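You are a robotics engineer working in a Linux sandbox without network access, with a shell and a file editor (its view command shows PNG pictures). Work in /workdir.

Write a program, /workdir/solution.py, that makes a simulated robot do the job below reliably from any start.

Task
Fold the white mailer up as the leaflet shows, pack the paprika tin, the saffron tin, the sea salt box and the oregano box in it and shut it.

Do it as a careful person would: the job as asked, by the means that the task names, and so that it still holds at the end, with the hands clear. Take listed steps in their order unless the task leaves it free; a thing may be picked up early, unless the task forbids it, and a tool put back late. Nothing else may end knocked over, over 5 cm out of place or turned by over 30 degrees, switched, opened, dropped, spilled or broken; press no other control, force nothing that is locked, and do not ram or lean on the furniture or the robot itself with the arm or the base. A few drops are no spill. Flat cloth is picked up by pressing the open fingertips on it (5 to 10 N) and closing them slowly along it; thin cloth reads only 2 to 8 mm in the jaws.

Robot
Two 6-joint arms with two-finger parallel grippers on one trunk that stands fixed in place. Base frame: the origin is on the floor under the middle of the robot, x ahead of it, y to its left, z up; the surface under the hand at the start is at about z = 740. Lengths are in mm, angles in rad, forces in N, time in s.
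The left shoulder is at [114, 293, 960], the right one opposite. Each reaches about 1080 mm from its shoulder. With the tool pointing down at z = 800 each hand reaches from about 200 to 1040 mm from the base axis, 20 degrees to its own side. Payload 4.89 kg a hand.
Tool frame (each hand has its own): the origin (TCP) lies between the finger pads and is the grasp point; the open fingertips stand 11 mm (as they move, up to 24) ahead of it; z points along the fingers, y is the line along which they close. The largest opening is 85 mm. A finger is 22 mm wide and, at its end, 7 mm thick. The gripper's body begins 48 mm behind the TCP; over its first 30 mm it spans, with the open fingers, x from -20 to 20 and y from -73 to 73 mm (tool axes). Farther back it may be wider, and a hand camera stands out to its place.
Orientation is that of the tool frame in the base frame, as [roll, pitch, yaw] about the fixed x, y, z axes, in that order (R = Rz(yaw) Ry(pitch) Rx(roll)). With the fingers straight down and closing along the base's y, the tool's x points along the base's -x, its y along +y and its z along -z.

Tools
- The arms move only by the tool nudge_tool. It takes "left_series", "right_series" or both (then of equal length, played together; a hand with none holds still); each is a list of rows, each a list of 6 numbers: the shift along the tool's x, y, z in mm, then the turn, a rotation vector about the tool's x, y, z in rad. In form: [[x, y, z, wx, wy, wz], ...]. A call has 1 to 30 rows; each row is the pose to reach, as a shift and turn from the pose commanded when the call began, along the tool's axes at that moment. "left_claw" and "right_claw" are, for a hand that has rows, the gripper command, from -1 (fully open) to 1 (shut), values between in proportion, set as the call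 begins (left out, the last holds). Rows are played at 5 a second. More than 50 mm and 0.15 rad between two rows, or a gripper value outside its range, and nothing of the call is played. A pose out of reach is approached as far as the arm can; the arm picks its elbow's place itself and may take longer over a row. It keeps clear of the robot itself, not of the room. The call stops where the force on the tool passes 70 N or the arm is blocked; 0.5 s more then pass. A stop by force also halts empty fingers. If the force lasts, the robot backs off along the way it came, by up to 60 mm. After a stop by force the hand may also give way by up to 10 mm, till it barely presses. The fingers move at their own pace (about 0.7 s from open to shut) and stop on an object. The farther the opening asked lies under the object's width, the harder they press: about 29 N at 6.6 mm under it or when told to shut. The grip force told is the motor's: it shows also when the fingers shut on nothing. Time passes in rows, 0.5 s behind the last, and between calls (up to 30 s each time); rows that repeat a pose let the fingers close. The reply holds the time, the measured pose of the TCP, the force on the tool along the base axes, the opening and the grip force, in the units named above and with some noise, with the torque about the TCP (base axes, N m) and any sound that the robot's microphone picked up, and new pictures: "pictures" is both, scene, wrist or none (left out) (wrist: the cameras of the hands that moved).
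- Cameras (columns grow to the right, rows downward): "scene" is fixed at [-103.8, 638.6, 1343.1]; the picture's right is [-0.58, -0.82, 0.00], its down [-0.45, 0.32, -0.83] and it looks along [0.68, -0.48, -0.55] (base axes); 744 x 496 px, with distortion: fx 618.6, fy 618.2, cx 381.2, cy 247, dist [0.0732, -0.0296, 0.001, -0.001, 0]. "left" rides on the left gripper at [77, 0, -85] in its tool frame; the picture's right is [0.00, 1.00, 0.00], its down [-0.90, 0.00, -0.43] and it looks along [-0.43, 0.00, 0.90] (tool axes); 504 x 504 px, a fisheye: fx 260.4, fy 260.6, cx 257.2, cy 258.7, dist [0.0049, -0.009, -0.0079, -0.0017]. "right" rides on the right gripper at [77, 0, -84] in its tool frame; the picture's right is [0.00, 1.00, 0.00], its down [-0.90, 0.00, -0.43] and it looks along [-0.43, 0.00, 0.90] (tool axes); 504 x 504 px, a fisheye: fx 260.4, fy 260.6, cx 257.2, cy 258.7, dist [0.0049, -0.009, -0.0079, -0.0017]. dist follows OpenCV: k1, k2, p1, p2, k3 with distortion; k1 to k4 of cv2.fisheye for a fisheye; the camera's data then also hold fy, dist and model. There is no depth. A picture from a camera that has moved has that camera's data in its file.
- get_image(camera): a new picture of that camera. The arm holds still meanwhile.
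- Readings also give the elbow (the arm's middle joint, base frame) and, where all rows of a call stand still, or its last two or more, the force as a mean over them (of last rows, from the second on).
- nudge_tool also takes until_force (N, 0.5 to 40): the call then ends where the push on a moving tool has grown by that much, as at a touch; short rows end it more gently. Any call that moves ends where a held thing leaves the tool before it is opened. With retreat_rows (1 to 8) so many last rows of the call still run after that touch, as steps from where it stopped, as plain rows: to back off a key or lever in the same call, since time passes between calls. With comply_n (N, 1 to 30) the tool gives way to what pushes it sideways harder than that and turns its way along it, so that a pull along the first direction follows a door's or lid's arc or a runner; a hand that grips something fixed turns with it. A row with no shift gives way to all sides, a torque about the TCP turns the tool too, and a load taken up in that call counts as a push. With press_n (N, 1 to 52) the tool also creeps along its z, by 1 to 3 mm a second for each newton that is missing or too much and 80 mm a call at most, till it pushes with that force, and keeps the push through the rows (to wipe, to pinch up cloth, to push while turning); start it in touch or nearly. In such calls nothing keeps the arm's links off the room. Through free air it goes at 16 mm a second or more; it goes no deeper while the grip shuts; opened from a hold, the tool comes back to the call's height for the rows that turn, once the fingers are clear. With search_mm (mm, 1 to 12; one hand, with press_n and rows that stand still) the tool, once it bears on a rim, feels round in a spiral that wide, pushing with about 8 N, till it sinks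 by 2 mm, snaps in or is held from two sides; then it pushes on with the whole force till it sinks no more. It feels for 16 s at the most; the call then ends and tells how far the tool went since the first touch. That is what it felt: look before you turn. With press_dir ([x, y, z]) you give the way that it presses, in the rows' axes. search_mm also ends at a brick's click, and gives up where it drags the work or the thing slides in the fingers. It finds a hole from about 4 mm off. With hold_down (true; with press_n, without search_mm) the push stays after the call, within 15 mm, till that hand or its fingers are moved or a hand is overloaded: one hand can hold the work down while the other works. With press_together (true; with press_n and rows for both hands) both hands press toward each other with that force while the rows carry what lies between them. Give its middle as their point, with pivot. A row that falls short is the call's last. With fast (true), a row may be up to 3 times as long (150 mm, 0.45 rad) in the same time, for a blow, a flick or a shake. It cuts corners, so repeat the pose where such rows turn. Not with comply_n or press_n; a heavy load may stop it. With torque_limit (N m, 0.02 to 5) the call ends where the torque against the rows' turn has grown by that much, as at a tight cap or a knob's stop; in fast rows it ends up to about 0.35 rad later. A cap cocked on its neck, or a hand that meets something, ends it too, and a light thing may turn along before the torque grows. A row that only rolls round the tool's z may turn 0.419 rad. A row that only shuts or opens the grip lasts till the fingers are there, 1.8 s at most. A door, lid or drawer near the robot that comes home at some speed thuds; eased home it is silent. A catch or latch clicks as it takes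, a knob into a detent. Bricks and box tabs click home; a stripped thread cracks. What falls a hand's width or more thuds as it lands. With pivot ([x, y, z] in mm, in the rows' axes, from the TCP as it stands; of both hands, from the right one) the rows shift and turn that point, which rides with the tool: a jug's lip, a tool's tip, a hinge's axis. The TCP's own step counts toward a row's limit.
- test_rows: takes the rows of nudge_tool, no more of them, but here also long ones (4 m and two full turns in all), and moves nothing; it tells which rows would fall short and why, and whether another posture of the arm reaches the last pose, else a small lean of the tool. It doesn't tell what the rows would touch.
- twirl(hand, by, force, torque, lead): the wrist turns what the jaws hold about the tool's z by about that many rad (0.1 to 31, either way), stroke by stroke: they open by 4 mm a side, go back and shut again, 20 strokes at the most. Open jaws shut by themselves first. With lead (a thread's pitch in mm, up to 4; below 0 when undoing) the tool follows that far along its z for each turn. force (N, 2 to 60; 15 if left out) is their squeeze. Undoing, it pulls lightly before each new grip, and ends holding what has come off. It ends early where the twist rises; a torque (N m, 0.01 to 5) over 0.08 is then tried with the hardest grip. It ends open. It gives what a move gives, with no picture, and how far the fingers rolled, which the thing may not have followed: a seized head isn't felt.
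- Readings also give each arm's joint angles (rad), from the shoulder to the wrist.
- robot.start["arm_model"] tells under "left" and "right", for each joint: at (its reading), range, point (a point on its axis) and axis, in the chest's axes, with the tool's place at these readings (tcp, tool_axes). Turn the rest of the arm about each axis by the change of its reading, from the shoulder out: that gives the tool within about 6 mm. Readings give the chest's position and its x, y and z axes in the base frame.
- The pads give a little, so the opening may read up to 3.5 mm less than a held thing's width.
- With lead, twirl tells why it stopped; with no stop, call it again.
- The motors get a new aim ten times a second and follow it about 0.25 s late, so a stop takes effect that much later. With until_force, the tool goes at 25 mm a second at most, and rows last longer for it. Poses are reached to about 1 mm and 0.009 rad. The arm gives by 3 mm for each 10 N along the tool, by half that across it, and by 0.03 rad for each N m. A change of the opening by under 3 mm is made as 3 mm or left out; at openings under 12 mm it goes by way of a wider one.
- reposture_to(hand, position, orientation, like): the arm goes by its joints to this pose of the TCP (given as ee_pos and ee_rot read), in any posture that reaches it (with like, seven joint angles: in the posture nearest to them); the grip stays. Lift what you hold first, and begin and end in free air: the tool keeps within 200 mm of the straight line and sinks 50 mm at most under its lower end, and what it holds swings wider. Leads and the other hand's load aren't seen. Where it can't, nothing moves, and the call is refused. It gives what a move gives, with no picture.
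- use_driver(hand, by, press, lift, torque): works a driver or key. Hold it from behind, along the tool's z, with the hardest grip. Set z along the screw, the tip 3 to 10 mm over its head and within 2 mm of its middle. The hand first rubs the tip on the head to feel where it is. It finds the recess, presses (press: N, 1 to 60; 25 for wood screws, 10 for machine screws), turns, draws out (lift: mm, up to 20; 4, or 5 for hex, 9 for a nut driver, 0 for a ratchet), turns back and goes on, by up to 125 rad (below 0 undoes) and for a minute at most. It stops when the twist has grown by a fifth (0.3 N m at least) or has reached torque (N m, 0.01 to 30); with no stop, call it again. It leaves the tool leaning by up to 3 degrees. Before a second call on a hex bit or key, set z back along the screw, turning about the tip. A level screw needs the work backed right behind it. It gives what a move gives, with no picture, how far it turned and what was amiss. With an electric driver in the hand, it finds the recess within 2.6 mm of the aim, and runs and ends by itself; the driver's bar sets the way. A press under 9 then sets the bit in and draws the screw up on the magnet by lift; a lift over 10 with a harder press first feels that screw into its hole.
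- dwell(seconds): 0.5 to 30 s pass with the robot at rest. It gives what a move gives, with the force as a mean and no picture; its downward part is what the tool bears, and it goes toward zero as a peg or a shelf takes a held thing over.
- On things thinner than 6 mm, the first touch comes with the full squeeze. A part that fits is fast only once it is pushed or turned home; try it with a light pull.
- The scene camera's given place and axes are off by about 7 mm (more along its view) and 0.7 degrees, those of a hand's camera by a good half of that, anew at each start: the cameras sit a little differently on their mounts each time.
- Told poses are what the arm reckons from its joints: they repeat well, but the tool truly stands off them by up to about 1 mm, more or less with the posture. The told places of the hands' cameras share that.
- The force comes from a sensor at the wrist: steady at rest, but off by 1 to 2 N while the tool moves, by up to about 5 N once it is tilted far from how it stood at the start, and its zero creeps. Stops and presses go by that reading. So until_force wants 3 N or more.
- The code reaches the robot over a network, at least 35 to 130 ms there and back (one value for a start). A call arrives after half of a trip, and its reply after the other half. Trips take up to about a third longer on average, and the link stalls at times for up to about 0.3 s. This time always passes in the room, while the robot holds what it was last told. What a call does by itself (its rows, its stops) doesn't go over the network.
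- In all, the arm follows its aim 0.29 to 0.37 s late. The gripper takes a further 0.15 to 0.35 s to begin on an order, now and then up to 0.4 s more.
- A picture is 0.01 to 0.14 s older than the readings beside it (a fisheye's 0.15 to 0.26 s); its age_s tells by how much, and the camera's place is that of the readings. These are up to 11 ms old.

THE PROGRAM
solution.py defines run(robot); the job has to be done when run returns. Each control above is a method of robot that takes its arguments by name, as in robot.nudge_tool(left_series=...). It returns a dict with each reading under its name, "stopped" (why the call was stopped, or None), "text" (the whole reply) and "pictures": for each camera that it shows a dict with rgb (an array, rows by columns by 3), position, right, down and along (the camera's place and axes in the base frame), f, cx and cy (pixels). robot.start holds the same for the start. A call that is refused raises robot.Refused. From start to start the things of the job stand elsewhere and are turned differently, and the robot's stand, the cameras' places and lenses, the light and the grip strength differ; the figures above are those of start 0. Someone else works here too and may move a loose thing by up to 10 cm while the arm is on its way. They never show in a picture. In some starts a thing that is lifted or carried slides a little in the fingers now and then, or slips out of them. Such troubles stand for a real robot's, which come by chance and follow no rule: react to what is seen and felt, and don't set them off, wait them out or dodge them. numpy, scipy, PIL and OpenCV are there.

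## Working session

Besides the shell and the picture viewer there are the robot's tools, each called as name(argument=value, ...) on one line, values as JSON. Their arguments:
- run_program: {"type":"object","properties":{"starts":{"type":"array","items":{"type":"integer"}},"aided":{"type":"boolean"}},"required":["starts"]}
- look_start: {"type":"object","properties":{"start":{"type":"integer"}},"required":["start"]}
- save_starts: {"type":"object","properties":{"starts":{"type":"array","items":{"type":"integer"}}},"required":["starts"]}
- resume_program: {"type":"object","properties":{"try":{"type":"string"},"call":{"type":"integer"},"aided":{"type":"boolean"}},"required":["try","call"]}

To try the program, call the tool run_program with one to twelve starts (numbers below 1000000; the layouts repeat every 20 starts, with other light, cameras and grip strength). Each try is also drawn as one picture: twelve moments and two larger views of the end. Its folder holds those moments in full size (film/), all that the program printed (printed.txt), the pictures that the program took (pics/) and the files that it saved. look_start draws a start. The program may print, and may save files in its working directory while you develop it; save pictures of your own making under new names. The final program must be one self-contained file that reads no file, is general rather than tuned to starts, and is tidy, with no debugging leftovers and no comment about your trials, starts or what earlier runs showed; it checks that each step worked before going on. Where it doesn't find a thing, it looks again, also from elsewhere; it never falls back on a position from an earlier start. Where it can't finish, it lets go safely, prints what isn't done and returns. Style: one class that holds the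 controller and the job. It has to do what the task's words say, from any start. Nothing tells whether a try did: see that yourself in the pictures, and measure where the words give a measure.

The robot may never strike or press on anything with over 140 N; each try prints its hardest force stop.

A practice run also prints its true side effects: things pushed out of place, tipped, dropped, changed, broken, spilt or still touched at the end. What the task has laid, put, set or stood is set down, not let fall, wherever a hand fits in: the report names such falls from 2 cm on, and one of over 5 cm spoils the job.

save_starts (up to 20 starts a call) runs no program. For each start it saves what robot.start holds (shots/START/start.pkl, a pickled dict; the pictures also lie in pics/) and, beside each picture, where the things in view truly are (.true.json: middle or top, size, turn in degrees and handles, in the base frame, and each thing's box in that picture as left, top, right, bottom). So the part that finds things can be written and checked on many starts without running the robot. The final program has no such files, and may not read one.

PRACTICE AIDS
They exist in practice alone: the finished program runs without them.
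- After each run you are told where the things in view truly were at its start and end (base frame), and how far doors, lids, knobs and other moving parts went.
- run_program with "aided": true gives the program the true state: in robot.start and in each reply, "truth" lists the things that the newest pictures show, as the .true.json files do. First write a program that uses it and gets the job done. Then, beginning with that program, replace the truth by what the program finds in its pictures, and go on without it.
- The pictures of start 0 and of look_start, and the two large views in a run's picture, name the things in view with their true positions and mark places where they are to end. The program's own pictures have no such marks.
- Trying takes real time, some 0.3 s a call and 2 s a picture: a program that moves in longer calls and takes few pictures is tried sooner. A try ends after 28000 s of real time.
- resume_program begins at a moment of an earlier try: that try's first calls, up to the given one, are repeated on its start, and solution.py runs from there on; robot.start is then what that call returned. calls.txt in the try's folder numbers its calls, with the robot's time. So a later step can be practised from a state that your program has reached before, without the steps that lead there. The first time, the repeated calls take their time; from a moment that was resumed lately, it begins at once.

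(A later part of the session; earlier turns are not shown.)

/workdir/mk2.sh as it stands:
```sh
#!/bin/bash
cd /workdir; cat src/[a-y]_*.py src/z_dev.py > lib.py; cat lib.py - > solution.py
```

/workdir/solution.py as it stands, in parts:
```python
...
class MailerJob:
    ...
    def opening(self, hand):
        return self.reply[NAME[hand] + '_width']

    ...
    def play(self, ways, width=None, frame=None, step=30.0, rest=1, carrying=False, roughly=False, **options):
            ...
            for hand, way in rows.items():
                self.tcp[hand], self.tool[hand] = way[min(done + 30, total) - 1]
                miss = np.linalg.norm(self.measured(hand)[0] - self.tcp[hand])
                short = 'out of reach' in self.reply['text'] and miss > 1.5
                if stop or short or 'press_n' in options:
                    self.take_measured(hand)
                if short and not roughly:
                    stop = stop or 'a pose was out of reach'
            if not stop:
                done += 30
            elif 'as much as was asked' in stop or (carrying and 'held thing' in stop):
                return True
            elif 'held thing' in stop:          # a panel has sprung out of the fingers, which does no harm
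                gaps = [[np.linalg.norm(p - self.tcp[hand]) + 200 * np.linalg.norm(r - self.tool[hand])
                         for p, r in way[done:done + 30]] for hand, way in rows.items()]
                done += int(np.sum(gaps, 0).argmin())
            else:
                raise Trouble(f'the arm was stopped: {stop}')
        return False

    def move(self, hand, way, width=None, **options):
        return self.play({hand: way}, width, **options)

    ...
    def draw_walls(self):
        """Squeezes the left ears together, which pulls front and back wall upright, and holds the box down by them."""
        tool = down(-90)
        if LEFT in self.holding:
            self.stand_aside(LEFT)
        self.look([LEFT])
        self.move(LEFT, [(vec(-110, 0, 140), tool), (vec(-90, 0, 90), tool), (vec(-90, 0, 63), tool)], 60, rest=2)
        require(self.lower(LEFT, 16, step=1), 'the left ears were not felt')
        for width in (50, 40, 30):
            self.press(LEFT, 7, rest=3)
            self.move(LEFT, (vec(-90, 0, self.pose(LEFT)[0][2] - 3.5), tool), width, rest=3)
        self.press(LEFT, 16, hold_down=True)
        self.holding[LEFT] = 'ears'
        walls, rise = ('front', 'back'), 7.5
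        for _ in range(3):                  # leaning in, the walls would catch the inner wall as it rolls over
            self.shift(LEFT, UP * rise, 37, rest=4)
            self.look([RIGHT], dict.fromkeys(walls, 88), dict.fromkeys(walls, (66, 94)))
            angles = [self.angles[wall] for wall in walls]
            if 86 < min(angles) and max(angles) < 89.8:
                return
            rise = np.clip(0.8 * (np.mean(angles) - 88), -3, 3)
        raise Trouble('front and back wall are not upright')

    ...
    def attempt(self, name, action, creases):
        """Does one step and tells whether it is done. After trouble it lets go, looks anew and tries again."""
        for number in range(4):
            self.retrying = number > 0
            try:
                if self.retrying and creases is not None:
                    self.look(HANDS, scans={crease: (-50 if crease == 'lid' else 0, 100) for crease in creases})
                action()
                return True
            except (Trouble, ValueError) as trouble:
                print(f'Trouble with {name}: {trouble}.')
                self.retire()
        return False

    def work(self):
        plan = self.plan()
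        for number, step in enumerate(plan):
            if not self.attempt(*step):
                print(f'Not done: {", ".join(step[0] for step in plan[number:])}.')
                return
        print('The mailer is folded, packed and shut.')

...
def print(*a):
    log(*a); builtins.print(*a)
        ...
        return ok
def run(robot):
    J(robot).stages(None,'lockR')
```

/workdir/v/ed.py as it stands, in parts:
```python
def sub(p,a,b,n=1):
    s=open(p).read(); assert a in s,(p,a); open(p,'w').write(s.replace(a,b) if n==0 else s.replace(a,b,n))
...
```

```bash
cd /workdir && cp solution_094.py solution.py && sed -n 640,1012p solution.py; cat v/ed.py; grep -n "slip\|left the tool\|pick" runs/097_start47/log.txt | head -20
```

```text
            score = cv2.matchTemplate(white, template, cv2.TM_CCORR) / 2
            if score.max() > best[0]:
                best = score.max(), vec(*MAP[np.unravel_index(score.argmax(), score.shape)], spin)
        return best[1] if best[0] > 0.45 else None

    @staticmethod
    def blank_mask(box, corner=MAP[0, 0], shape=MAP.shape[:2]):
        mask = np.zeros(shape, np.uint8)
        for _, _, _, outline in PANELS.values():
            cells = (to_table(box, np.c_[outline, np.zeros(len(outline))])[:, :2] - corner) / MAP_STEP
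            cv2.fillConvexPoly(mask, np.round(cells[:, ::-1] * 16).astype(np.int32), 1, shift=4)
        return mask

    # ------------------------------------------------------------------ survey

    def overview(self, u, v, lean):
        """Both cameras' views of the table from high above."""
        self.play({s: (vec(s * u, v, 300), down(0, 0, lean)) for s in HANDS}, 0, frame=TABLE, rest=3)
        return [self.snap(s) for s in HANDS]

    def survey(self):
        """Finds the blank, and calibrates the cameras on its outline."""
        views = self.overview(260, 640, -25) + self.overview(260, 480, 0)
        box = self.find_flat_blank(views)
        for place in ((120, 600, 0), (420, 600, 0)):
            if box is None:
                views += self.overview(*place)
                box = self.find_flat_blank(views)
        if box is None:
            raise Trouble('the blank was not found')
        self.box = box
        middle = to_table(box, BALANCE)
        for distance, bearing, slant, aside in ((330, 15, 25, 130), (340, 50, 38, 20),
                                                (270, 95, 15, 130), (330, 90, 45, 0)):
            poses = {s: self.aim(middle + (s * aside, 0, 0), distance, s * bearing, slant) for s in HANDS}
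            self.play(poses, frame=TABLE, rest=3)
            views += [self.snap(s) for s in HANDS]
        for s in HANDS:
            shots = [self.from_above(view, MAP, CARD) for view in views if view['hand'] == s]
            self.white[s] = np.median(np.vstack([rgb[clear & (self.blank_mask(box) > 0)] for rgb, clear in shots]), 0)
        self.fit(views, reaches=(12, 8, 5, 3, 2), calibrate=True)
        if self.agreement(views) < 0.75:
            raise Trouble('the cameras could not be calibrated on the blank')
        self.map_table(views)
        self.things = self.spot(views)

    def map_table(self, views):
        """Maps the table top by its wood's colour, and the leaflet as the large white thing on it."""
        layers = []
        for view in views:
            rgb, clear = self.from_above(view, MAP, 0)
            position = self.camera(view)[0]
            clear &= np.linalg.norm(MAP - position[:2], axis=-1) < 2 * position[2]
            layers.append(np.ma.masked_array(rgb / self.white[view['hand']], ~np.dstack([clear] * 3)))
        usual, darkest = np.ma.median(np.ma.stack(layers), 0).filled(0), np.ma.stack(layers).min(0).filled(0)
        to_blank = distance_to(self.blank_mask(self.box) > 0)
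        redness = (usual[..., 0] - usual[..., 1]) / (usual[..., 0] + usual[..., 1] + 1e-6)
        beside = (to_blank > 10) & (to_blank < 50)
        wood = abs(redness / np.median(redness[beside]) - 1.1) < 0.45
        wood &= usual[..., 0] > 0.55 * np.median(usual[beside, 0])
        wood = cv2.morphologyEx(wood.astype(np.uint8), cv2.MORPH_OPEN, np.ones((3, 3)))
        wide = np.vstack([hull for hull in blobs(wood) if cv2.contourArea(hull) > 1000])
        table = cv2.fillConvexPoly(np.zeros_like(wood), cv2.convexHull(wide), 1) > 0
        self.on_table = distance_to(~np.pad(table[1:-1, 1:-1], 1))
        white = table & (darkest[..., 2] > 0.45) & (to_blank > 6)
        leaflet = np.zeros_like(wood)
        for hull in blobs(cv2.morphologyEx(white.astype(np.uint8), cv2.MORPH_CLOSE, np.ones((3, 3)))):
            if cv2.contourArea(hull) > 400:
                cv2.fillConvexPoly(leaflet, hull, 1)
        self.to_leaflet = distance_to(leaflet > 0)

    # ------------------------------------------------------------------ the four things

    def colours(self, view, grid, height):
        """For each thing, where the view shows its colour. Glare adds white, which these differences leave out."""
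        rgb, clear = self.from_above(view, grid, height)
        r, g, b = np.moveaxis(rgb / self.white[view['hand']], -1, 0)
        masks = {
            'paprika tin': (r - g) - 2 * abs(g - b) > 0.1 + 0.12 * g,
            'saffron tin': (g - b - 0.8 * abs(r - g) > 0.1) & (r > g),
            'sea salt box': b - np.maximum(r, g) > 0.04 + 0.06 * b,
            'oregano box': np.minimum(g - r, g - b) > 0.03 + 0.04 * g,
        }
        return {name: mask & clear for name, mask in masks.items()}

    def spot(self, views, around=None, level=0.0):
        """The things that lie at this level: their footprints are what their outlines at top and bottom share."""
        if around is None:
            step, corner, shape = 2.0, MAP[0, 0], np.array(MAP.shape[:2]) * 2
        else:
            step, corner, shape = 1.0, around[:2] - 150, (300, 300)
        grid = corner + step * np.moveaxis(np.indices(shape), 0, -1)
        joiner = cv2.getStructuringElement(cv2.MORPH_ELLIPSE, (int(9 / step) | 1,) * 2)
        best = {}
        for view in views:
            bottom, top = self.colours(view, grid, level), self.colours(view, grid, level + 18)
            for name, (length, width, *_) in THINGS.items():
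                shared = np.ones(shape, bool)
                for mask in (bottom[name], top[name]):
                    filled = np.zeros(shape, np.uint8)
                    for hull in blobs(cv2.morphologyEx(mask.astype(np.uint8), cv2.MORPH_CLOSE, joiner))[:4]:
                        cv2.fillConvexPoly(filled, hull, 1)
                    shared &= filled > 0
                for hull in blobs(shared)[:4]:
                    a, b, c, _ = cv2.boxPoints(cv2.minAreaRect(hull))[:, ::-1] * step + corner
                    short, long = sorted((b - a, c - b), key=np.linalg.norm)
                    misfit = np.hypot(np.linalg.norm(long) - length, np.linalg.norm(short) - width)
                    misfit += np.linalg.norm(self.camera(view)[0][:2] - (a + c) / 2) / 80
                    if misfit < best.get(name, (14,))[0] and self.on_table[cell((a + c) / 2)] > 0:
                        best[name] = misfit, np.r_[(a + c) / 2, wrap(np.degrees(np.arctan2(-long[0], long[1])), 180)]
        return {name: place for name, (_, place) in best.items()}


    def find(self, name):
        """Looks over the whole table for a thing that is not where it was last seen."""
        for place in ((260, 540, 0), (400, 440, 0), (260, 680, -10), (110, 480, 0)):
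            found = self.spot(self.overview(*place))
            self.things.update({k: v for k, v in found.items() if k not in self.packed})
            if name in found:
                return
        raise Trouble(f'the {name} was not found')

    def inspect(self, hand, name, tip, tool, level=0.0):
        """Where a thing lies below this pose in the table frame, or None. Further views get round glare."""
        for offset in ((0, 0, 0), (30, 25, -50), (30, -25, -50)):
            self.move(hand, (tip + tool @ offset, tool), 75, frame=TABLE, rest=3, roughly=True)
            seen = self.spot([self.snap(hand)], tip, level).get(name)
            if seen is not None:
                return seen
        return None

    def hand_for(self, name):
        return RIGHT if self.things[name][0] > self.box[0] else LEFT

    def level_of(self, name):
        """The height of a thing's underside: that of its layer if it lies within the mailer's walls, else 0."""
        u, v, _ = from_table(self.box, (*self.things[name][:2], 0))
        inside = self.angles['outer', LEFT] > 80 and abs(u) < 85 and abs(v) < 52
        return CARD + LAYER * THINGS[name][4] if inside else 0.0

    def hand_fits(self, tip, tool, width):
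        """Whether a hand at this pose in the table frame is clear of the leaflet and of the mailer's raised panels."""
        middles, radii = hand_balls(tip, tool, width)
        rims = to_table(self.box, place_rims(self.angles, RIM_PANEL, RIM_POINT))
        gaps = np.linalg.norm(rims[rims[:, 2] > 10, None] - middles, axis=-1) - radii
        return (gaps > 0).all() and (self.to_leaflet[cell(middles)] + 0.4 * middles[:, 2] > radii).all()

    def free_grip(self, name, anyhow):
        """Tool axes, the side between the fingers and an opening that leave all else alone, or None.

        Only a plain grip across the thing suits packing.
        Anyhow allows one along it, and a lean for places close to the shoulder.
        """
        place = self.things[name]
        length, width = THINGS[name][:2]
        if self.level_of(name):
            return down(wrap(place[2], 180)), width, width + 9
        others = [(other, THINGS[k][1::-1]) for k, other in self.things.items() if k != name and k not in self.packed]
        grips = [(wrap(place[2] + a), length if a % 180 else width, lean)
                 for a in range(0, 360, 90 if anyhow else 180) for lean in (range(-24, 25, 8) if anyhow else [0])]
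        grips.sort(key=lambda grip: abs(grip[0]) + 100 * (grip[1] == length) + 20 * abs(grip[2]))
        for spin, side, lean in grips:
            tool = down(spin) @ turn((0, 1, 0), lean)
            wrist = place[:2] - WRIST * tool[:2, 2]
            if abs(spin) > 115 or np.linalg.norm(wrist - self.shoulder[self.hand_for(name)]) < NEAREST:
                continue
            for opening in (side + 18, side + 9):
                jaws = (*place[:2], spin), (opening + 32, 27 + abs(lean) / 2)
                if (all(self.hand_fits(vec(*place[:2], z), tool, opening) for z in (GRIP_HEIGHT, 62, 120))
                        and not any(overlap(*jaws, *other) for other in others)):
                    return tool, side, opening
        return None

    def pick(self, hand, name, anyhow=False):
        """Looks at a thing from just above it, takes it and lifts it clear of the others. Tells whether it holds it."""
        for _ in range(4):
            place, level, grip = self.things[name], self.level_of(name), self.free_grip(name, anyhow)
            if grip is None or not level and hand != self.hand_for(name):
                return False
            tool, side, opening = grip
            here, attitude = self.pose(hand, TABLE)
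            if np.linalg.norm(here[:2] - place[:2]) > 40:
                way = [(vec(*here[:2], max(here[2], 190)), attitude), (vec(*place[:2], 190), tool)]
                self.move(hand, way, frame=TABLE, rest=0)
            above = 115 if level else 62
            seen = self.inspect(hand, name, vec(*place[:2], above), tool, level)
            if seen is None:
                self.move(hand, (vec(*place[:2], 230), tool), frame=TABLE)
                self.find(name)
                return False
            self.things[name] = seen
            if np.linalg.norm(seen[:2] - place[:2]) < 10 and abs(wrap(seen[2] - place[2], 180)) < 12:
                break
        else:
            return False
        tool, tip = turn(UP, wrap(seen[2] - place[2], 180)) @ tool, vec(*seen[:2], level + GRIP_HEIGHT)
        self.move(hand, (vec(*seen[:2], min(above - 17, 70)), tool), opening, frame=TABLE, rest=3)
        if not self.move(hand, (tip, tool), frame=TABLE, step=5, until_force=10):
            self.grip(hand, side - 8, rest=5)
            self.laden = hand
            if abs(self.opening(hand) - side + 1.5) < 4 and self.carry(hand, [(tip + UP * 25, tool)], TABLE, 8):
                return True
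        self.let_go(hand, opening)
        return False

    def carry(self, hand, way, frame=None, step=22):
        """Tells whether the thing is still in the fingers at the end of the way."""
        before = self.opening(hand)
        return not self.move(hand, way, frame=frame, step=step, carrying=True) and self.opening(hand) > before - 3

    def set_down(self, hand, side, level=0.0):
        """Lowers the thing till it rests, slowly from just above this level on, and lets go of it."""
        tip, tool = self.pose(hand)
        for z, step, force in ((level + GRIP_HEIGHT + 12, 5, 8), (GRIP_HEIGHT - 6, 2.5, 4)):
            if z < tip[2] and self.move(hand, (vec(*tip[:2], z), tool), step=step, until_force=force, carrying=True):
                break
        self.let_go(hand, side + 6)

    def let_go(self, hand, opening):
        self.grip(hand, opening)
        self.laden = None
        tip, tool = self.pose(hand)
        self.move(hand, (vec(*tip[:2], max(tip[2], 75)), tool), step=15)

    def park(self, name, keep_out):
        """Sets a thing down at the nearest free place outside the mapped area."""
        hand = self.hand_for(name)
        self.stand_by(-hand)
        if not self.pick(hand, name, anyhow=True):
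            return
        tool, side = self.pose(hand, TABLE)[1], self.width[hand] + 8
        free = (distance_to(keep_out) > 48) & (self.on_table > 60) & (self.to_leaflet > 90)
        free &= (hand * MAP[..., 0] > 100) & (abs(MAP[..., 0]) < 540) & (MAP[..., 1] > 280) & (MAP[..., 1] < 800)
        free &= np.linalg.norm(MAP - self.shoulder[hand], axis=-1) > NEAREST + 20 + WRIST * np.linalg.norm(tool[:2, 2])
        for other, place in self.things.items():
            if other != name and other not in self.packed:
                free &= np.linalg.norm(MAP - place[:2], axis=-1) > 105
        here = self.things[name][:2]
        goal = MAP[free][np.linalg.norm(MAP[free] - here, axis=-1).argmin()] if free.any() else here
        spin = np.degrees(np.arctan2(-tool[1, 1], -tool[0, 1]))
        square = turn(UP, (0 if side == THINGS[name][1] else hand * 90) - spin) @ tool
        way = [(vec(*goal, GRIP_HEIGHT + z), attitude) for z, attitude in ((25, tool), (25, square), (10, square))]
        if self.carry(hand, way, TABLE):
            self.things[name] = vec(*goal, 0)
            self.set_down(hand, side)
        else:
            self.let_go(hand, side + 6)
            self.find(name)

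    # ------------------------------------------------------------------ making room

    def clearance(self, box):
        """How far the flat blank at this pose is from the leaflet."""
        return self.to_leaflet[cell(to_table(box, RIM_POINT))].min()

    def work_place(self):
        """Square before the robot, clear of the leaflet, with table under the fingers at the front wall's edge."""
        def merit(v):
            box = vec(0, v, 0)
            return min(self.clearance(box), self.on_table[cell(to_table(box, (0, -105, 0)))], 26) - abs(v - 520) / 100
        return vec(0, max(np.arange(340, 700, MAP_STEP), key=merit), 0)

    def plan_slide(self, goal):
        """Poses that lead the blank to the goal, drawn back from the leaflet where it would swing into it."""
        start, end = to_table(self.box, BALANCE), to_table(goal, BALANCE)
        count = int(max(np.linalg.norm(end - start) / 15, abs(self.box[2]) / 5)) + 2
        path = []
        for k in np.linspace(0, 1, count + 1)[1:]:
            spin = self.box[2] * (1 - k)
            box = np.r_[(start + (end - start) * k - turn(UP, spin) @ BALANCE)[:2], spin]
            while self.clearance(box) < min(18, self.clearance(goal)):
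                box[1] -= 2
            path.append(box)
        return [self.box] + path

    @staticmethod
    def in_nook(corner, spin, gap):
        """The pose of jaws, open by 80, with one finger in an inside corner and the other over the board."""
        inward = -np.sign(corner)
        along = abs(turn(UP, spin)[:, 0]).round() * inward
        return corner + along * (40 - gap) - (inward - along) * (11 + gap), turn(np.cross(along, UP), 3.5) @ down(spin)

    def cage(self, path):
        """For each hand, the poses that put a finger in an inside corner of the blank and keep it there on the path."""
        middle, stages = path[len(path) // 2], [(path[0], 3.0)] + [(box, 0.8) for box in path]

        def ways(corners):
            poses = {}
            for s, corner in zip(HANDS, sorted(corners, key=lambda corner: to_table(middle, corner)[0])):
                poses[s] = []
                for box, gap in stages:
                    tip, tool = self.in_nook(corner, 90 * round((s * 20 - middle[2]) / 90), gap)
                    poses[s].append((to_table(box, tip), turn(UP, box[2]) @ tool))
            return poses

        def merit(corners):
            way, places = ways(corners), np.array([to_table(box, corners) for box in path])
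            apart = min(right[0][0] - left[0][0] for left, right in zip(way[LEFT], way[RIGHT]))
            fits = all(self.hand_fits(*pose, 80) for pose in way[LEFT] + way[RIGHT])
            return fits * 100 + min(35, self.on_table[cell(places)].min()) + apart / 20
        return ways(max(NOOKS, key=merit))

    def slide(self, path):
        """Cages the blank between two fingers that skim the table, and leads it along the path."""
        ways, skimming, level = self.cage(path), 2.9, {}
        for z in (120, 30, 10):
            self.play({s: (ways[s][0][0] + UP * z, ways[s][0][1]) for s in HANDS}, 80, TABLE, rest=2)
        for s in HANDS:
            level[s] = self.pose(s)[0][2] - 0.5 if self.lower(s, 11, force=3, step=0.7) else skimming + 0.7
            self.shift(s, UP * (level[s] - self.pose(s)[0][2]))
        if max(level.values()) < skimming + 1:              # else a finger stands on the blank
            ways = {s: [(tip + UP * level[s], tool) for tip, tool in ways[s]] for s in HANDS}
            self.play(ways, frame=TABLE, step=5, until_force=10)
            self.box = path[-1]
        self.play({s: (self.pose(s)[0] + UP * 50, self.pose(s)[1]) for s in HANDS}, step=10)

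    @staticmethod
    def around_tray(box):
        """The part of the table where the open mailer would be in a hand's way."""
        return patch(np.r_[to_table(box, (0, 70, 0))[:2], box[2]], 215, 150)

    def work_area(self, path):
        """The part of the table that the blank sweeps on this path, and that the hands need for folding at its end."""
        swept = np.any([self.blank_mask(box) for box in path], 0)
        fingers = np.zeros_like(swept)
        for box in path[1:]:
            fingers[cell(to_table(box, NOOKS))] = True
        final = distance_to(self.blank_mask(path[-1]) > 0) < 40
        sliding = (distance_to(swept) < 16) | (distance_to(fingers) < 46)
        return sliding | final | patch(path[-1], 385, 55) | self.around_tray(path[-1])

    def review(self):
        """Looks from above at the flat blank and the things around it."""
        views = self.overview(250, self.box[1] + 70, 0)
        self.things.update(self.spot(views))
        if not self.measure(views):
            box = self.find_flat_blank(views)
            self.box = self.box if box is None else box
            self.look(HANDS)

    def pin_blank(self):
        self.hold(LEFT, (-5, 14, 6), down(0, -20, 20), 40)

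    def make_room(self):
        """Moves the things out of the way, slides the blank to the work place and holds it down there."""
        goal = self.work_place()
        for attempt in range(12):
            for name in THINGS:
                if name not in self.things:
                    self.find(name)
            placed = (abs(self.box - goal) < vec(20, 6, 3) * (1 if attempt < 6 else 2)).all()
            path = [self.box] if placed else self.plan_slide(goal)
            area = self.work_area(path)
            in_the_way = [name for name, place in self.things.items()
                          if (patch(place, THINGS[name][1] / 2, THINGS[name][0] / 2) & area).any()]
            if in_the_way:
                for name in sorted(in_the_way, key=lambda name: -abs(self.things[name][0])):
                    self.park(name, area)
            elif not placed:
                strokes = int(abs(self.box[2]) / 76) + 1
                self.slide(path[:(len(path) - 1) // strokes + 1])
            else:
                self.stand_by(RIGHT)
                self.pin_blank()
                if abs(self.box - path[0]).max() < 8:       # else it has been moved meanwhile
                    return
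                self.release(LEFT)
            self.review()
        raise Trouble('the blank could not be brought to a clear place')

    # ------------------------------------------------------------------ folding the tray

    def prise(self, hand, pivot, out, length, preload, angle):
def sub(p,a,b,n=1):
    s=open(p).read(); assert a in s,(p,a); open(p,'w').write(s.replace(a,b) if n==0 else s.replace(a,b,n))
def between(p,a,b,new):
    s=open(p).read(); i=s.index(a); k=s.index(b,i) if b else len(s); open(p,'w').write(s[:i]+new+s[k:])
A='src/a_head.py'; B='src/b_move.py'; C='src/c_see.py'; D='src/d_survey.py'; E='src/e_things.py'; F='src/f_fold.py'; G='src/g_shut.py'; H='src/h_work.py'; Z='src/z_dev.py'
2:26 make_room/park pick sea salt box True [341. 509.   8.] 40.1
3:41 make_room/park pick paprika tin True [-262.  489.  -30.] 40.1
4:53 make_room/park pick saffron tin True [231. 654. -50.] 35.9
5:54 make_room/park/carry STOP stopped in row 7 (right hand): the held thing left the tool; the commanded pose is now the measured 
```

```bash
cd /workdir && cat > v/e96.py <<'E'
import sys; sys.path.insert(0,'v')
from ed import *
import glob,re
def any_sub(a,b):
    fs=[f for f in sorted(glob.glob('src/[a-y]_*.py')) if a in open(f).read()]
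    assert len(fs)==1,(a,fs); sub(fs[0],a,b)
any_sub('''            if not stop:
                done += 30
            elif 'as much as was asked' in stop or (carrying and 'held thing' in stop):
                return True
''','''            if carrying and ('held thing' in str(stop) or any(self.opening(s) < self.width[s] + 3 for s in rows)):
                print('A thing has slipped out of the fingers.')
                return True
            if not stop:
                done += 30
            elif 'as much as was asked' in stop:
                return True
''')
any_sub('''        before = self.opening(hand)
        return not self.move(hand, way, frame=frame, step=step, carrying=True) and self.opening(hand) > before - 3
''','''        return not self.move(hand, way, frame=frame, step=step, carrying=True)
''')
any_sub("for _ in range(3):                  # leaning in","for _ in range(4):                  # leaning in")
any_sub("for number in range(4):","for number in range(6):")
E
python3 v/e96.py && cat > mkfinal.sh <<'E'
#!/bin/bash
cd /workdir; (cat src/[a-y]_*.py; printf '\n\ndef run(robot):\n    MailerJob(robot).work()\n') | python3 -c "
import sys,re
sys.stdout.write(re.sub(r'\n\n\n+(?=    )','\n\n',sys.stdin.read()))" > solution.py
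E
./mkfinal.sh && python3 lint.py && diff solution_094.py solution.py; awk 'length>120' solution.py | wc -l; grep -n "carrying" solution.py
```

```text
undefined set()
1517 lines
334a335,337
>             if carrying and ('held thing' in str(stop) or any(self.opening(s) < self.width[s] + 3 for s in rows)):
>                 print('A thing has slipped out of the fingers.')
>                 return True
337c340
<             elif 'as much as was asked' in stop or (carrying and 'held thing' in stop):
---
>             elif 'as much as was asked' in stop:
752d754
< 
847,848c849
<         before = self.opening(hand)
<         return not self.move(hand, way, frame=frame, step=step, carrying=True) and self.opening(hand) > before - 3
---
>         return not self.move(hand, way, frame=frame, step=step, carrying=True)
1188c1189
<         for _ in range(3):                  # leaning in, the walls would catch the inner wall as it rolls over
---
>         for _ in range(4):                  # leaning in, the walls would catch the inner wall as it rolls over
1456d1456
< 
1494c1494
<         for number in range(4):
---
>         for number in range(6):
0
306:    def play(self, ways, width=None, frame=None, step=30.0, rest=1, carrying=False, roughly=False, **options):
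335:            if carrying and ('held thing' in str(stop) or any(self.opening(s) < self.width[s] + 3 for s in rows)):
849:        return not self.move(hand, way, frame=frame, step=step, carrying=True)
855:            if z < tip[2] and self.move(hand, (vec(*tip[:2], z), tool), step=step, until_force=force, carrying=True):
```

```bash
cd /workdir && grep -h "pick .* True" runs/0[6-9]*/log.txt | awk '{print $4, $NF}' | sort | uniq -c | awk '{printf "%s:%s(%s) ", $2,$3,$1}'; echo; cp solution.py solution_098.py; cp -r src src_098
```

```text
oregano:38.0(1) oregano:38.3(3) oregano:38.4(2) oregano:38.9(3) oregano:39.1(8) oregano:39.2(13) oregano:39.3(5) oregano:39.5(1) oregano:39.6(4) oregano:39.7(4) oregano:40.1(1) paprika:39.9(10) paprika:40.0(28) paprika:40.1(10) saffron:35.9(6) saffron:36.0(32) saffron:36.1(5) saffron:36.4(1) saffron:52.0(1) sea:39.9(12) sea:40.0(29) sea:40.1(8) sea:40.3(2) sea:40.4(1) 
```

run_program(starts=[58,59,60,61,62,63,64,65,66,67])

```text
start 58: the program ran to its end; ended at 960 s after 448 calls; force stops 0; side effects: none; picture: runs/098_start58/film.png
truly, at the start (base frame, mm): white mailer middle [403.0, 29.0, 741.0], turned -107.0 degrees; paprika tin middle [345.0, 223.0, 749.0], turned -153.0 degrees; white mailer inside top [407.0, 27.0, 743.0], turned -107.0 degrees; saffron tin middle [552.0, -268.0, 748.0], turned -14.0 degrees; sea salt box middle [601.0, -196.0, 749.0], turned 160.0 degrees; oregano box middle [415.0, 362.0, 749.0], turned 83.0 degrees; mailer leaflet middle [803.0, -104.0, 873.0], turned -101.0 degrees; white mailer left inner wall middle [455.0, 195.0, 741.0], turned to -0.0 degrees (shut 90.0, open 0.0); white mailer left wall top middle [446.0, 167.0, 741.0], turned to -0.0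 degrees (shut 90.0, open 0.0); white mailer left back ear middle [508.0, 108.0, 741.0], turned to 0.0 degrees (shut 90.0, open 0.0); white mailer left outer wall middle [438.0, 138.0, 741.0], turned to -0.0 degrees (shut 90.0, open 0.0); white mailer tuck flap middle [620.0, -39.0, 741.0], turned to -0.0 degrees (shut 90.0, open 0.0); white mailer right lid wing middle [523.0, -109.0, 741.0], turned to 0.0 degrees (shut 90.0, open 0.0); white mailer left lid wing middle [580.0, 74.0, 741.0], turned to 0.0 degrees (shut 90.0, open 0.0); white mailer left front ear middle [362.0, 154.0, 741.0], turned to -0.0 degrees (shut 90.0, open 0.0); white mailer lid middle [551.0, -17.0, 741.0], turned to -0.0 degrees (shut 90.0, open 0.0)
truly, at the end (base frame, mm): white mailer middle [441.0, -1.0, 741.0], turned -90.0 degrees; white mailer right wall top middle [441.0, -86.0, 794.0], turned to 94.7 degrees (shut 90.0, open 0.0); white mailer left wall top middle [440.0, 84.0, 794.0], turned to 94.4 degrees (shut 90.0, open 0.0); white mailer lid middle [441.0, -1.0, 792.0], turned to 91.3 degrees (shut 90.0, open 0.0); white mailer right lid wing middle [441.0, -75.0, 773.0], turned to 97.2 degrees (shut 90.0, open 0.0); white mailer left lid wing middle [441.0, 73.0, 773.0], turned to 98.4 degrees (shut 90.0, open 0.0); white mailer right inner wall middle [441.0, -82.0, 768.0], turned to 84.5 degrees (shut 90.0, open 0.0); white mailer right outer wall middle [441.0, -89.0, 768.0], turned to 89.5 degrees (shut 90.0, open 0.0); white mailer left inner wall middle [440.0, 81.0, 768.0], turned to 84.9 degrees (shut 90.0, open 0.0); white mailer left outer wall middle [440.0, 88.0, 768.0], turned to 89.5 degrees (shut 90.0, open 0.0); white mailer front wall middle [389.0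, -1.0, 768.0], turned to 89.1 degrees (shut 90.0, open 0.0); white mailer tuck flap middle [392.0, -1.0, 767.0], turned to 88.2 degrees (shut 90.0, open 0.0); white mailer back wall middle [491.0, -1.0, 768.0], turned to 91.4 degrees (shut 90.0, open 0.0); mailer leaflet middle [803.0, -104.0, 873.0], turned -101.0 degrees
truly, parts that move: white mailer left inner wall turns from 90 (shut) to 0 (open) degrees: -0 at the start, -0 to 109.1 on the way, 84.9 at the end; white mailer left wall top turns from 90 (shut) to 0 (open) degrees: -0 at the start, -0 to 98.6 on the way, 94.4 at the end; white mailer left back ear turns from 90 (shut) to 0 (open) degrees: 0 at the start, -0.1 to 143.7 on the way, 89.4 at the end; white mailer left outer wall turns from 90 (shut) to 0 (open) degrees: -0 at the start, -0.1 to 90.5 on the way, 89.5 at the end; white mailer tuck flap turns from 90 (shut) to 0 (open) degrees: -0 at the start, -0.2 to 120.2 on the way, 88.2 at the end; white mailer right lid wing turns from 90 (shut) to 0 (open) degrees: 0 at the start, 0 to 172 on the way, 97.2 at the end; white mailer left lid wing turns from 90 (shut) to 0 (open) degrees: 0 at the start, -0.1 to 172 on the way, 98.4 at the end; white mailer left front ear turns from 90 (shut) to 0 (open) degrees: -0 at the start, -0 to 145.5 on the way, 89.4 at the end
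The mailer is folded, packed and shut.

start 59: the program ran to its end; ended at 915 s after 432 calls; force stops 0; side effects: none; picture: runs/098_start59/film.png
truly, at the start (base frame, mm): white mailer middle [527.0, -2.0, 741.0], turned -29.0 degrees; paprika tin middle [578.0, 342.0, 749.0], turned -75.0 degrees; white mailer inside top [529.0, 2.0, 743.0], turned -29.0 degrees; saffron tin middle [398.0, -227.0, 748.0], turned -153.0 degrees; sea salt box middle [523.0, -185.0, 749.0], turned 130.0 degrees; oregano box middle [477.0, 386.0, 749.0], turned -31.0 degrees; white mailer right front ear middle [583.0, -121.0, 741.0], turned to -0.0 degrees (shut 90.0, open 0.0); white mailer front wall middle [489.0, -69.0, 741.0], turned to 0.0 degrees (shut 90.0, open 0.0); white mailer right outer wall middle [627.0, -58.0, 741.0], turned to -0.0 degrees (shut 90.0, open 0.0); white mailer right wall top middle [653.0, -72.0, 741.0], turned to -0.0 degrees (shut 90.0, open 0.0); white mailer left lid wing middle [518.0, 181.0, 741.0], turned to 0.0 degrees (shut 90.0, open 0.0); white mailer right inner wall middle [678.0, -86.0, 741.0], turned to -0.0 degrees (shut 90.0, open 0.0); white mailer tuck flap middle [637.0, 197.0, 741.0], turned to -0.0 degrees (shut 90.0, open 0.0); white mailer left front ear middle [396.0, -16.0, 741.0], turned to -0.0 degrees (shut 90.0, open 0.0); white mailer lid middle [602.0, 133.0, 741.0], turned to -0.0 degrees (shut 90.0, open 0.0); white mailer right back ear middle [658.0, 13.0, 741.0], turned to 0.0 degrees (shut 90.0, open 0.0)
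truly, at the end (base frame, mm): white mailer left wall top middle [504.0, 82.0, 794.0], turned to 94.7 degrees (shut 90.0, open 0.0); white mailer right wall top middle [507.0, -89.0, 794.0], turned to 94.9 degrees (shut 90.0, open 0.0); white mailer lid middle [506.0, -4.0, 792.0], turned to 91.5 degrees (shut 90.0, open 0.0); white mailer left lid wing middle [505.0, 73.0, 773.0], turned to 92.1 degrees (shut 90.0, open 0.0); white mailer right lid wing middle [507.0, -80.0, 773.0], turned to 92.2 degrees (shut 90.0, open 0.0); white mailer left inner wall middle [504.0, 78.0, 768.0], turned to 84.5 degrees (shut 90.0, open 0.0); white mailer right inner wall middle [507.0, -85.0, 768.0], turned to 84.3 degrees (shut 90.0, open 0.0); white mailer left outer wall middle [504.0, 85.0, 768.0], turned to 89.5 degrees (shut 90.0, open 0.0); white mailer right outer wall middle [507.0, -92.0, 768.0], turned to 89.5 degrees (shut 90.0, open 0.0); white mailer front wall middle [454.0, -4.0, 768.0], turned to 89.3 degrees (shut 90.0, open 0.0); white mailer tuck flap middle [457.0, -4.0, 767.0], turned to 88.0 degrees (shut 90.0, open 0.0); white mailer back wall middle [556.0, -3.0, 768.0], turned to 91.2 degrees (shut 90.0, open 0.0); mailer leaflet middle [876.0, 69.0, 873.0], turned -94.0 degrees
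truly, parts that move: white mailer right front ear turns from 90 (shut) to 0 (open) degrees: -0 at the start, -0 to 149.1 on the way, 89.4 at the end; white mailer front wall turns from 90 (shut) to 0 (open) degrees: 0 at the start, 0 to 131.5 on the way, 89.3 at the end; white mailer right outer wall turns from 90 (shut) to 0 (open) degrees: -0 at the start, -0 to 90.5 on the way, 89.5 at the end; white mailer right wall top turns from 90 (shut) to 0 (open) degrees: -0 at the start, -0 to 98.6 on the way, 94.9 at the end; white mailer left lid wing turns from 90 (shut) to 0 (open) degrees: 0 at the start, -0.4 to 171 on the way, 92.1 at the end; white mailer right inner wall turns from 90 (shut) to 0 (open) degrees: -0 at the start, -0 to 98.6 on the way, 84.3 at the end; white mailer tuck flap turns from 90 (shut) to 0 (open) degrees: -0 at the start, -0.2 to 115.4 on the way, 88 at the end; white mailer left front ear turns from 90 (shut) to 0 (open) degrees: -0 at the start, -0 to 147.6 on the way, 89.4 at the end
The mailer is folded, packed and shut.

start 60: the program ran to its end; ended at 995 s after 456 calls; force stops 0; side effects: none; picture: runs/098_start60/film.png
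truly, at the start (base frame, mm): white mailer middle [468.0, 108.0, 741.0], turned -96.0 degrees; paprika tin middle [585.0, 433.0, 749.0], turned -142.0 degrees; white mailer inside top [472.0, 107.0, 743.0], turned -96.0 degrees; saffron tin middle [560.0, -94.0, 748.0], turned -84.0 degrees; sea salt box middle [543.0, -170.0, 749.0], turned 179.0 degrees; oregano box middle [397.0, 443.0, 749.0], turned 154.0 degrees; white mailer right back ear middle [532.0, -7.0, 741.0], turned to 0.0 degrees (shut 90.0, open 0.0); white mailer right lid wing middle [612.0, -5.0, 741.0], turned to 0.0 degrees (shut 90.0, open 0.0); white mailer right wall top middle [452.0, -36.0, 741.0], turned to -0.0 degrees (shut 90.0, open 0.0); white mailer right inner wall middle [449.0, -65.0, 741.0], turned to -0.0 degrees (shut 90.0, open 0.0); white mailer right outer wall middle [455.0, -6.0, 741.0], turned to -0.0 degrees (shut 90.0, open 0.0); white mailer back wall middle [546.0, 99.0, 741.0], turned to -0.0 degrees (shut 90.0, open 0.0); white mailer lid middle [622.0, 91.0, 741.0], turned to -0.0 degrees (shut 90.0, open 0.0); white mailer right front ear middle [380.0, 10.0, 741.0], turned to -0.0 degrees (shut 90.0, open 0.0); white mailer tuck flap middle [694.0, 82.0, 741.0], turned to -0.0 degrees (shut 90.0, open 0.0); white mailer left inner wall middle [488.0, 281.0, 741.0], turned to -0.0 degrees (shut 90.0, open 0.0)
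truly, at the end (base frame, mm): white mailer left wall top middle [460.0, 97.0, 794.0], turned to 94.4 degrees (shut 90.0, open 0.0); white mailer right wall top middle [466.0, -73.0, 794.0], turned to 94.9 degrees (shut 90.0, open 0.0); white mailer lid middle [463.0, 12.0, 792.0], turned to 91.4 degrees (shut 90.0, open 0.0); white mailer left lid wing middle [461.0, 88.0, 773.0], turned to 92.7 degrees (shut 90.0, open 0.0); white mailer right lid wing middle [466.0, -64.0, 773.0], turned to 92.0 degrees (shut 90.0, open 0.0); white mailer left inner wall middle [460.0, 93.0, 768.0], turned to 84.8 degrees (shut 90.0, open 0.0); white mailer left outer wall middle [460.0, 101.0, 768.0], turned to 89.5 degrees (shut 90.0, open 0.0); white mailer right inner wall middle [465.0, -69.0, 768.0], turned to 84.3 degrees (shut 90.0, open 0.0); white mailer right outer wall middle [466.0, -76.0, 768.0], turned to 89.5 degrees (shut 90.0, open 0.0); white mailer front wall middle [411.0, 10.0, 768.0], turned to 89.2 degrees (shut 90.0, open 0.0); white mailer tuck flap middle [414.0, 11.0, 767.0], turned to 88.0 degrees (shut 90.0, open 0.0); white mailer back wall middle [514.0, 14.0, 768.0], turned to 91.2 degrees (shut 90.0, open 0.0); mailer leaflet middle [815.0, 172.0, 873.0], turned -84.0 degrees
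truly, parts that move: white mailer right back ear turns from 90 (shut) to 0 (open) degrees: 0 at the start, -12.6 to 142.1 on the way, 89.4 at the end; white mailer right lid wing turns from 90 (shut) to 0 (open) degrees: 0 at the start, -0.4 to 168.3 on the way, 92 at the end; white mailer right wall top turns from 90 (shut) to 0 (open) degrees: -0 at the start, -0 to 98.5 on the way, 94.9 at the end; white mailer right inner wall turns from 90 (shut) to 0 (open) degrees: -0 at the start, -0 to 109.1 on the way, 84.3 at the end; white mailer right outer wall turns from 90 (shut) to 0 (open) degrees: -0 at the start, -0.1 to 90.5 on the way, 89.5 at the end; white mailer back wall turns from 90 (shut) to 0 (open) degrees: -0 at the start, -0 to 131.5 on the way, 91.2 at the end; white mailer lid turns from 90 (shut) to 0 (open) degrees: -0 at the start, -51.9 to 91.5 on the way, 91.4 at the end; white mailer right front ear turns from 90 (shut) to 0 (open) degrees: -0 at the start, -0 to 147.9 on the way, 89.4 at the end
Trouble with the left side wall: the tab did not click home.
The mailer is folded, packed and shut.

start 61: the program ran to its end; ended at 917 s after 414 calls; force stops 0; side effects: none; picture: runs/098_start61/film.png
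truly, at the start (base frame, mm): white mailer middle [505.0, 11.0, 741.0], turned -162.0 degrees; paprika tin middle [454.0, 182.0, 749.0], turned 133.0 degrees; white mailer inside top [507.0, 7.0, 743.0], turned -162.0 degrees; saffron tin middle [396.0, -352.0, 748.0], turned 56.0 degrees; sea salt box middle [549.0, -394.0, 749.0], turned 104.0 degrees; oregano box middle [587.0, 233.0, 749.0], turned -4.0 degrees; white mailer tuck flap middle [577.0, -204.0, 741.0], turned to -0.0 degrees (shut 90.0, open 0.0); white mailer left front ear middle [583.0, 118.0, 741.0], turned to -0.0 degrees (shut 90.0, open 0.0); white mailer left inner wall middle [670.0, 66.0, 741.0], turned to -0.0 degrees (shut 90.0, open 0.0); white mailer left lid wing middle [646.0, -106.0, 741.0], turned to 0.0 degrees (shut 90.0, open 0.0); white mailer lid middle [554.0, -135.0, 741.0], turned to -0.0 degrees (shut 90.0, open 0.0); white mailer left wall top middle [643.0, 57.0, 741.0], turned to -0.0 degrees (shut 90.0, open 0.0); mailer leaflet middle [898.0, -109.0, 873.0], turned -87.0 degrees; white mailer left outer wall middle [615.0, 48.0, 741.0], turned to -0.0 degrees (shut 90.0, open 0.0); white mailer right lid wing middle [463.0, -166.0, 741.0], turned to 0.0 degrees (shut 90.0, open 0.0); white mailer front wall middle [481.0, 85.0, 741.0], turned to 0.0 degrees (shut 90.0, open 0.0)
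truly, at the end (base frame, mm): white mailer left wall top middle [522.0, 84.0, 794.0], turned to 94.7 degrees (shut 90.0, open 0.0); white mailer right wall top middle [525.0, -86.0, 794.0], turned to 94.9 degrees (shut 90.0, open 0.0); white mailer lid middle [524.0, -1.0, 792.0], turned to 91.2 degrees (shut 90.0, open 0.0); white mailer left lid wing middle [523.0, 75.0, 773.0], turned to 92.6 degrees (shut 90.0, open 0.0); white mailer right lid wing middle [525.0, -77.0, 773.0], turned to 93.3 degrees (shut 90.0, open 0.0); white mailer left inner wall middle [522.0, 80.0, 768.0], turned to 84.5 degrees (shut 90.0, open 0.0); white mailer left outer wall middle [522.0, 88.0, 768.0], turned to 89.5 degrees (shut 90.0, open 0.0); white mailer right inner wall middle [525.0, -82.0, 768.0], turned to 84.3 degrees (shut 90.0, open 0.0); white mailer right outer wall middle [525.0, -90.0, 768.0], turned to 89.5 degrees (shut 90.0, open 0.0); white mailer front wall middle [472.0, -2.0, 768.0], turned to 89.1 degrees (shut 90.0, open 0.0); white mailer tuck flap middle [475.0, -2.0, 767.0], turned to 88.3 degrees (shut 90.0, open 0.0); white mailer back wall middle [574.0, 0.0, 768.0], turned to 91.4 degrees (shut 90.0, open 0.0); mailer leaflet middle [898.0, -109.0, 873.0], turned -87.0 degrees
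truly, parts that move: white mailer tuck flap turns from 90 (shut) to 0 (open) degrees: -0 at the start, -0 to 116.4 on the way, 88.3 at the end; white mailer left front ear turns from 90 (shut) to 0 (open) degrees: -0 at the start, -0 to 146.2 on the way, 89.4 at the end; white mailer left inner wall turns from 90 (shut) to 0 (open) degrees: -0 at the start, -0 to 98.9 on the way, 84.5 at the end; white mailer left lid wing turns from 90 (shut) to 0 (open) degrees: 0 at the start, -0.1 to 170.6 on the way, 92.6 at the end; white mailer lid turns from 90 (shut) to 0 (open) degrees: -0 at the start, -52.9 to 91.2 on the way, 91.2 at the end; white mailer left wall top turns from 90 (shut) to 0 (open) degrees: -0 at the start, -0 to 98.5 on the way, 94.7 at the end; white mailer left outer wall turns from 90 (shut) to 0 (open) degrees: -0 at the start, -0.1 to 90.5 on the way, 89.5 at the end; white mailer right lid wing turns from 90 (shut) to 0 (open) degrees: 0 at the start, 0 to 170.4 on the way, 93.3 at the end
The mailer is folded, packed and shut.

start 62: the program ran to its end; ended at 977 s after 455 calls; force stops 1, the hardest at 70 N; side effects: none; picture: runs/098_start62/film.png
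truly, at the start (base frame, mm): white mailer middle [476.0, -63.0, 741.0], turned -147.0 degrees; paprika tin middle [609.0, 169.0, 749.0], turned -75.0 degrees; white mailer inside top [478.0, -66.0, 743.0], turned -147.0 degrees; saffron tin middle [421.0, -370.0, 748.0], turned -19.0 degrees; sea salt box middle [375.0, -235.0, 749.0], turned -10.0 degrees; oregano box middle [341.0, 177.0, 749.0], turned -5.0 degrees; white mailer left inner wall middle [623.0, 31.0, 741.0], turned to -0.0 degrees (shut 90.0, open 0.0); white mailer tuck flap middle [598.0, -254.0, 741.0], turned to -0.0 degrees (shut 90.0, open 0.0); white mailer left wall top middle [598.0, 15.0, 741.0], turned to -0.0 degrees (shut 90.0, open 0.0); white mailer left front ear middle [525.0, 60.0, 741.0], turned to -0.0 degrees (shut 90.0, open 0.0); white mailer left outer wall middle [573.0, -1.0, 741.0], turned to -0.0 degrees (shut 90.0, open 0.0); white mailer lid middle [559.0, -193.0, 741.0], turned to -0.0 degrees (shut 90.0, open 0.0); white mailer left lid wing middle [641.0, -142.0, 741.0], turned to 0.0 degrees (shut 90.0, open 0.0); white mailer right lid wing middle [479.0, -245.0, 741.0], turned to 0.0 degrees (shut 90.0, open 0.0); mailer leaflet middle [830.0, -76.0, 873.0], turned -103.0 degrees; white mailer left back ear middle [608.0, -70.0, 741.0], turned to 0.0 degrees (shut 90.0, open 0.0)
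truly, at the end (base frame, mm): white mailer left wall top middle [468.0, 81.0, 794.0], turned to 94.5 degrees (shut 90.0, open 0.0); white mailer right wall top middle [472.0, -89.0, 794.0], turned to 94.7 degrees (shut 90.0, open 0.0); white mailer lid middle [471.0, -4.0, 792.0], turned to 91.5 degrees (shut 90.0, open 0.0); white mailer left lid wing middle [469.0, 72.0, 773.0], turned to 94.6 degrees (shut 90.0, open 0.0); white mailer right lid wing middle [473.0, -80.0, 773.0], turned to 92.2 degrees (shut 90.0, open 0.0); white mailer left inner wall middle [468.0, 78.0, 768.0], turned to 84.7 degrees (shut 90.0, open 0.0); white mailer left outer wall middle [468.0, 85.0, 768.0], turned to 89.5 degrees (shut 90.0, open 0.0); white mailer right inner wall middle [472.0, -85.0, 768.0], turned to 84.5 degrees (shut 90.0, open 0.0); white mailer right outer wall middle [472.0, -92.0, 768.0], turned to 89.5 degrees (shut 90.0, open 0.0); white mailer front wall middle [418.0, -5.0, 768.0], turned to 89.3 degrees (shut 90.0, open 0.0); white mailer tuck flap middle [421.0, -5.0, 767.0], turned to 88.0 degrees (shut 90.0, open 0.0); white mailer back wall middle [521.0, -2.0, 768.0], turned to 91.2 degrees (shut 90.0, open 0.0); mailer leaflet middle [830.0, -76.0, 873.0], turned -103.0 degrees
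truly, parts that move: white mailer left inner wall turns from 90 (shut) to 0 (open) degrees: -0 at the start, -0 to 110 on the way, 84.7 at the end; white mailer tuck flap turns from 90 (shut) to 0 (open) degrees: -0 at the start, -0.4 to 113.9 on the way, 88 at the end; white mailer left wall top turns from 90 (shut) to 0 (open) degrees: -0 at the start, -0 to 98.8 on the way, 94.5 at the end; white mailer left front ear turns from 90 (shut) to 0 (open) degrees: -0 at the start, -0.1 to 148 on the way, 89.4 at the end; white mailer left outer wall turns from 90 (shut) to 0 (open) degrees: -0 at the start, -0.1 to 90.5 on the way, 89.5 at the end; white mailer lid turns from 90 (shut) to 0 (open) degrees: -0 at the start, -55 to 91.5 on the way, 91.5 at the end; white mailer left lid wing turns from 90 (shut) to 0 (open) degrees: 0 at the start, -0.5 to 171.8 on the way, 94.6 at the end; white mailer right lid wing turns from 90 (shut) to 0 (open) degrees: 0 at the start, 0 to 172 on the way, 92.2 at the end
Trouble with the front wall: the arm was stopped: stopped in row 6 (left hand): the force on the tool passed its limit at 70 N (the readings are from after the stop); the commanded pose is now the measured one.
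The mailer is folded, packed and shut.

start 63: the program ran to its end; ended at 910 s after 425 calls; force stops 0; side effects: none; picture: runs/098_start63/film.png
truly, at the start (base frame, mm): white mailer middle [526.0, -101.0, 741.0], turned 52.0 degrees; paprika tin middle [316.0, 283.0, 749.0], turned 40.0 degrees; white mailer inside top [522.0, -98.0, 743.0], turned 52.0 degrees; saffron tin middle [347.0, -370.0, 748.0], turned -82.0 degrees; sea salt box middle [472.0, -383.0, 749.0], turned 75.0 degrees; oregano box middle [538.0, 238.0, 749.0], turned -67.0 degrees; white mailer right inner wall middle [632.0, 37.0, 741.0], turned to -0.0 degrees (shut 90.0, open 0.0); white mailer left front ear middle [521.0, -232.0, 741.0], turned to -0.0 degrees (shut 90.0, open 0.0); mailer leaflet middle [833.0, -3.0, 873.0], turned -90.0 degrees; white mailer right wall top middle [614.0, 14.0, 741.0], turned to -0.0 degrees (shut 90.0, open 0.0); white mailer left inner wall middle [419.0, -238.0, 741.0], turned to -0.0 degrees (shut 90.0, open 0.0); white mailer left wall top middle [437.0, -215.0, 741.0], turned to -0.0 degrees (shut 90.0, open 0.0); white mailer right back ear middle [530.0, 31.0, 741.0], turned to 0.0 degrees (shut 90.0, open 0.0); white mailer right outer wall middle [596.0, -10.0, 741.0], turned to -0.0 degrees (shut 90.0, open 0.0); white mailer left outer wall middle [455.0, -192.0, 741.0], turned to -0.0 degrees (shut 90.0, open 0.0); white mailer right lid wing middle [461.0, 70.0, 741.0], turned to 0.0 degrees (shut 90.0, open 0.0)
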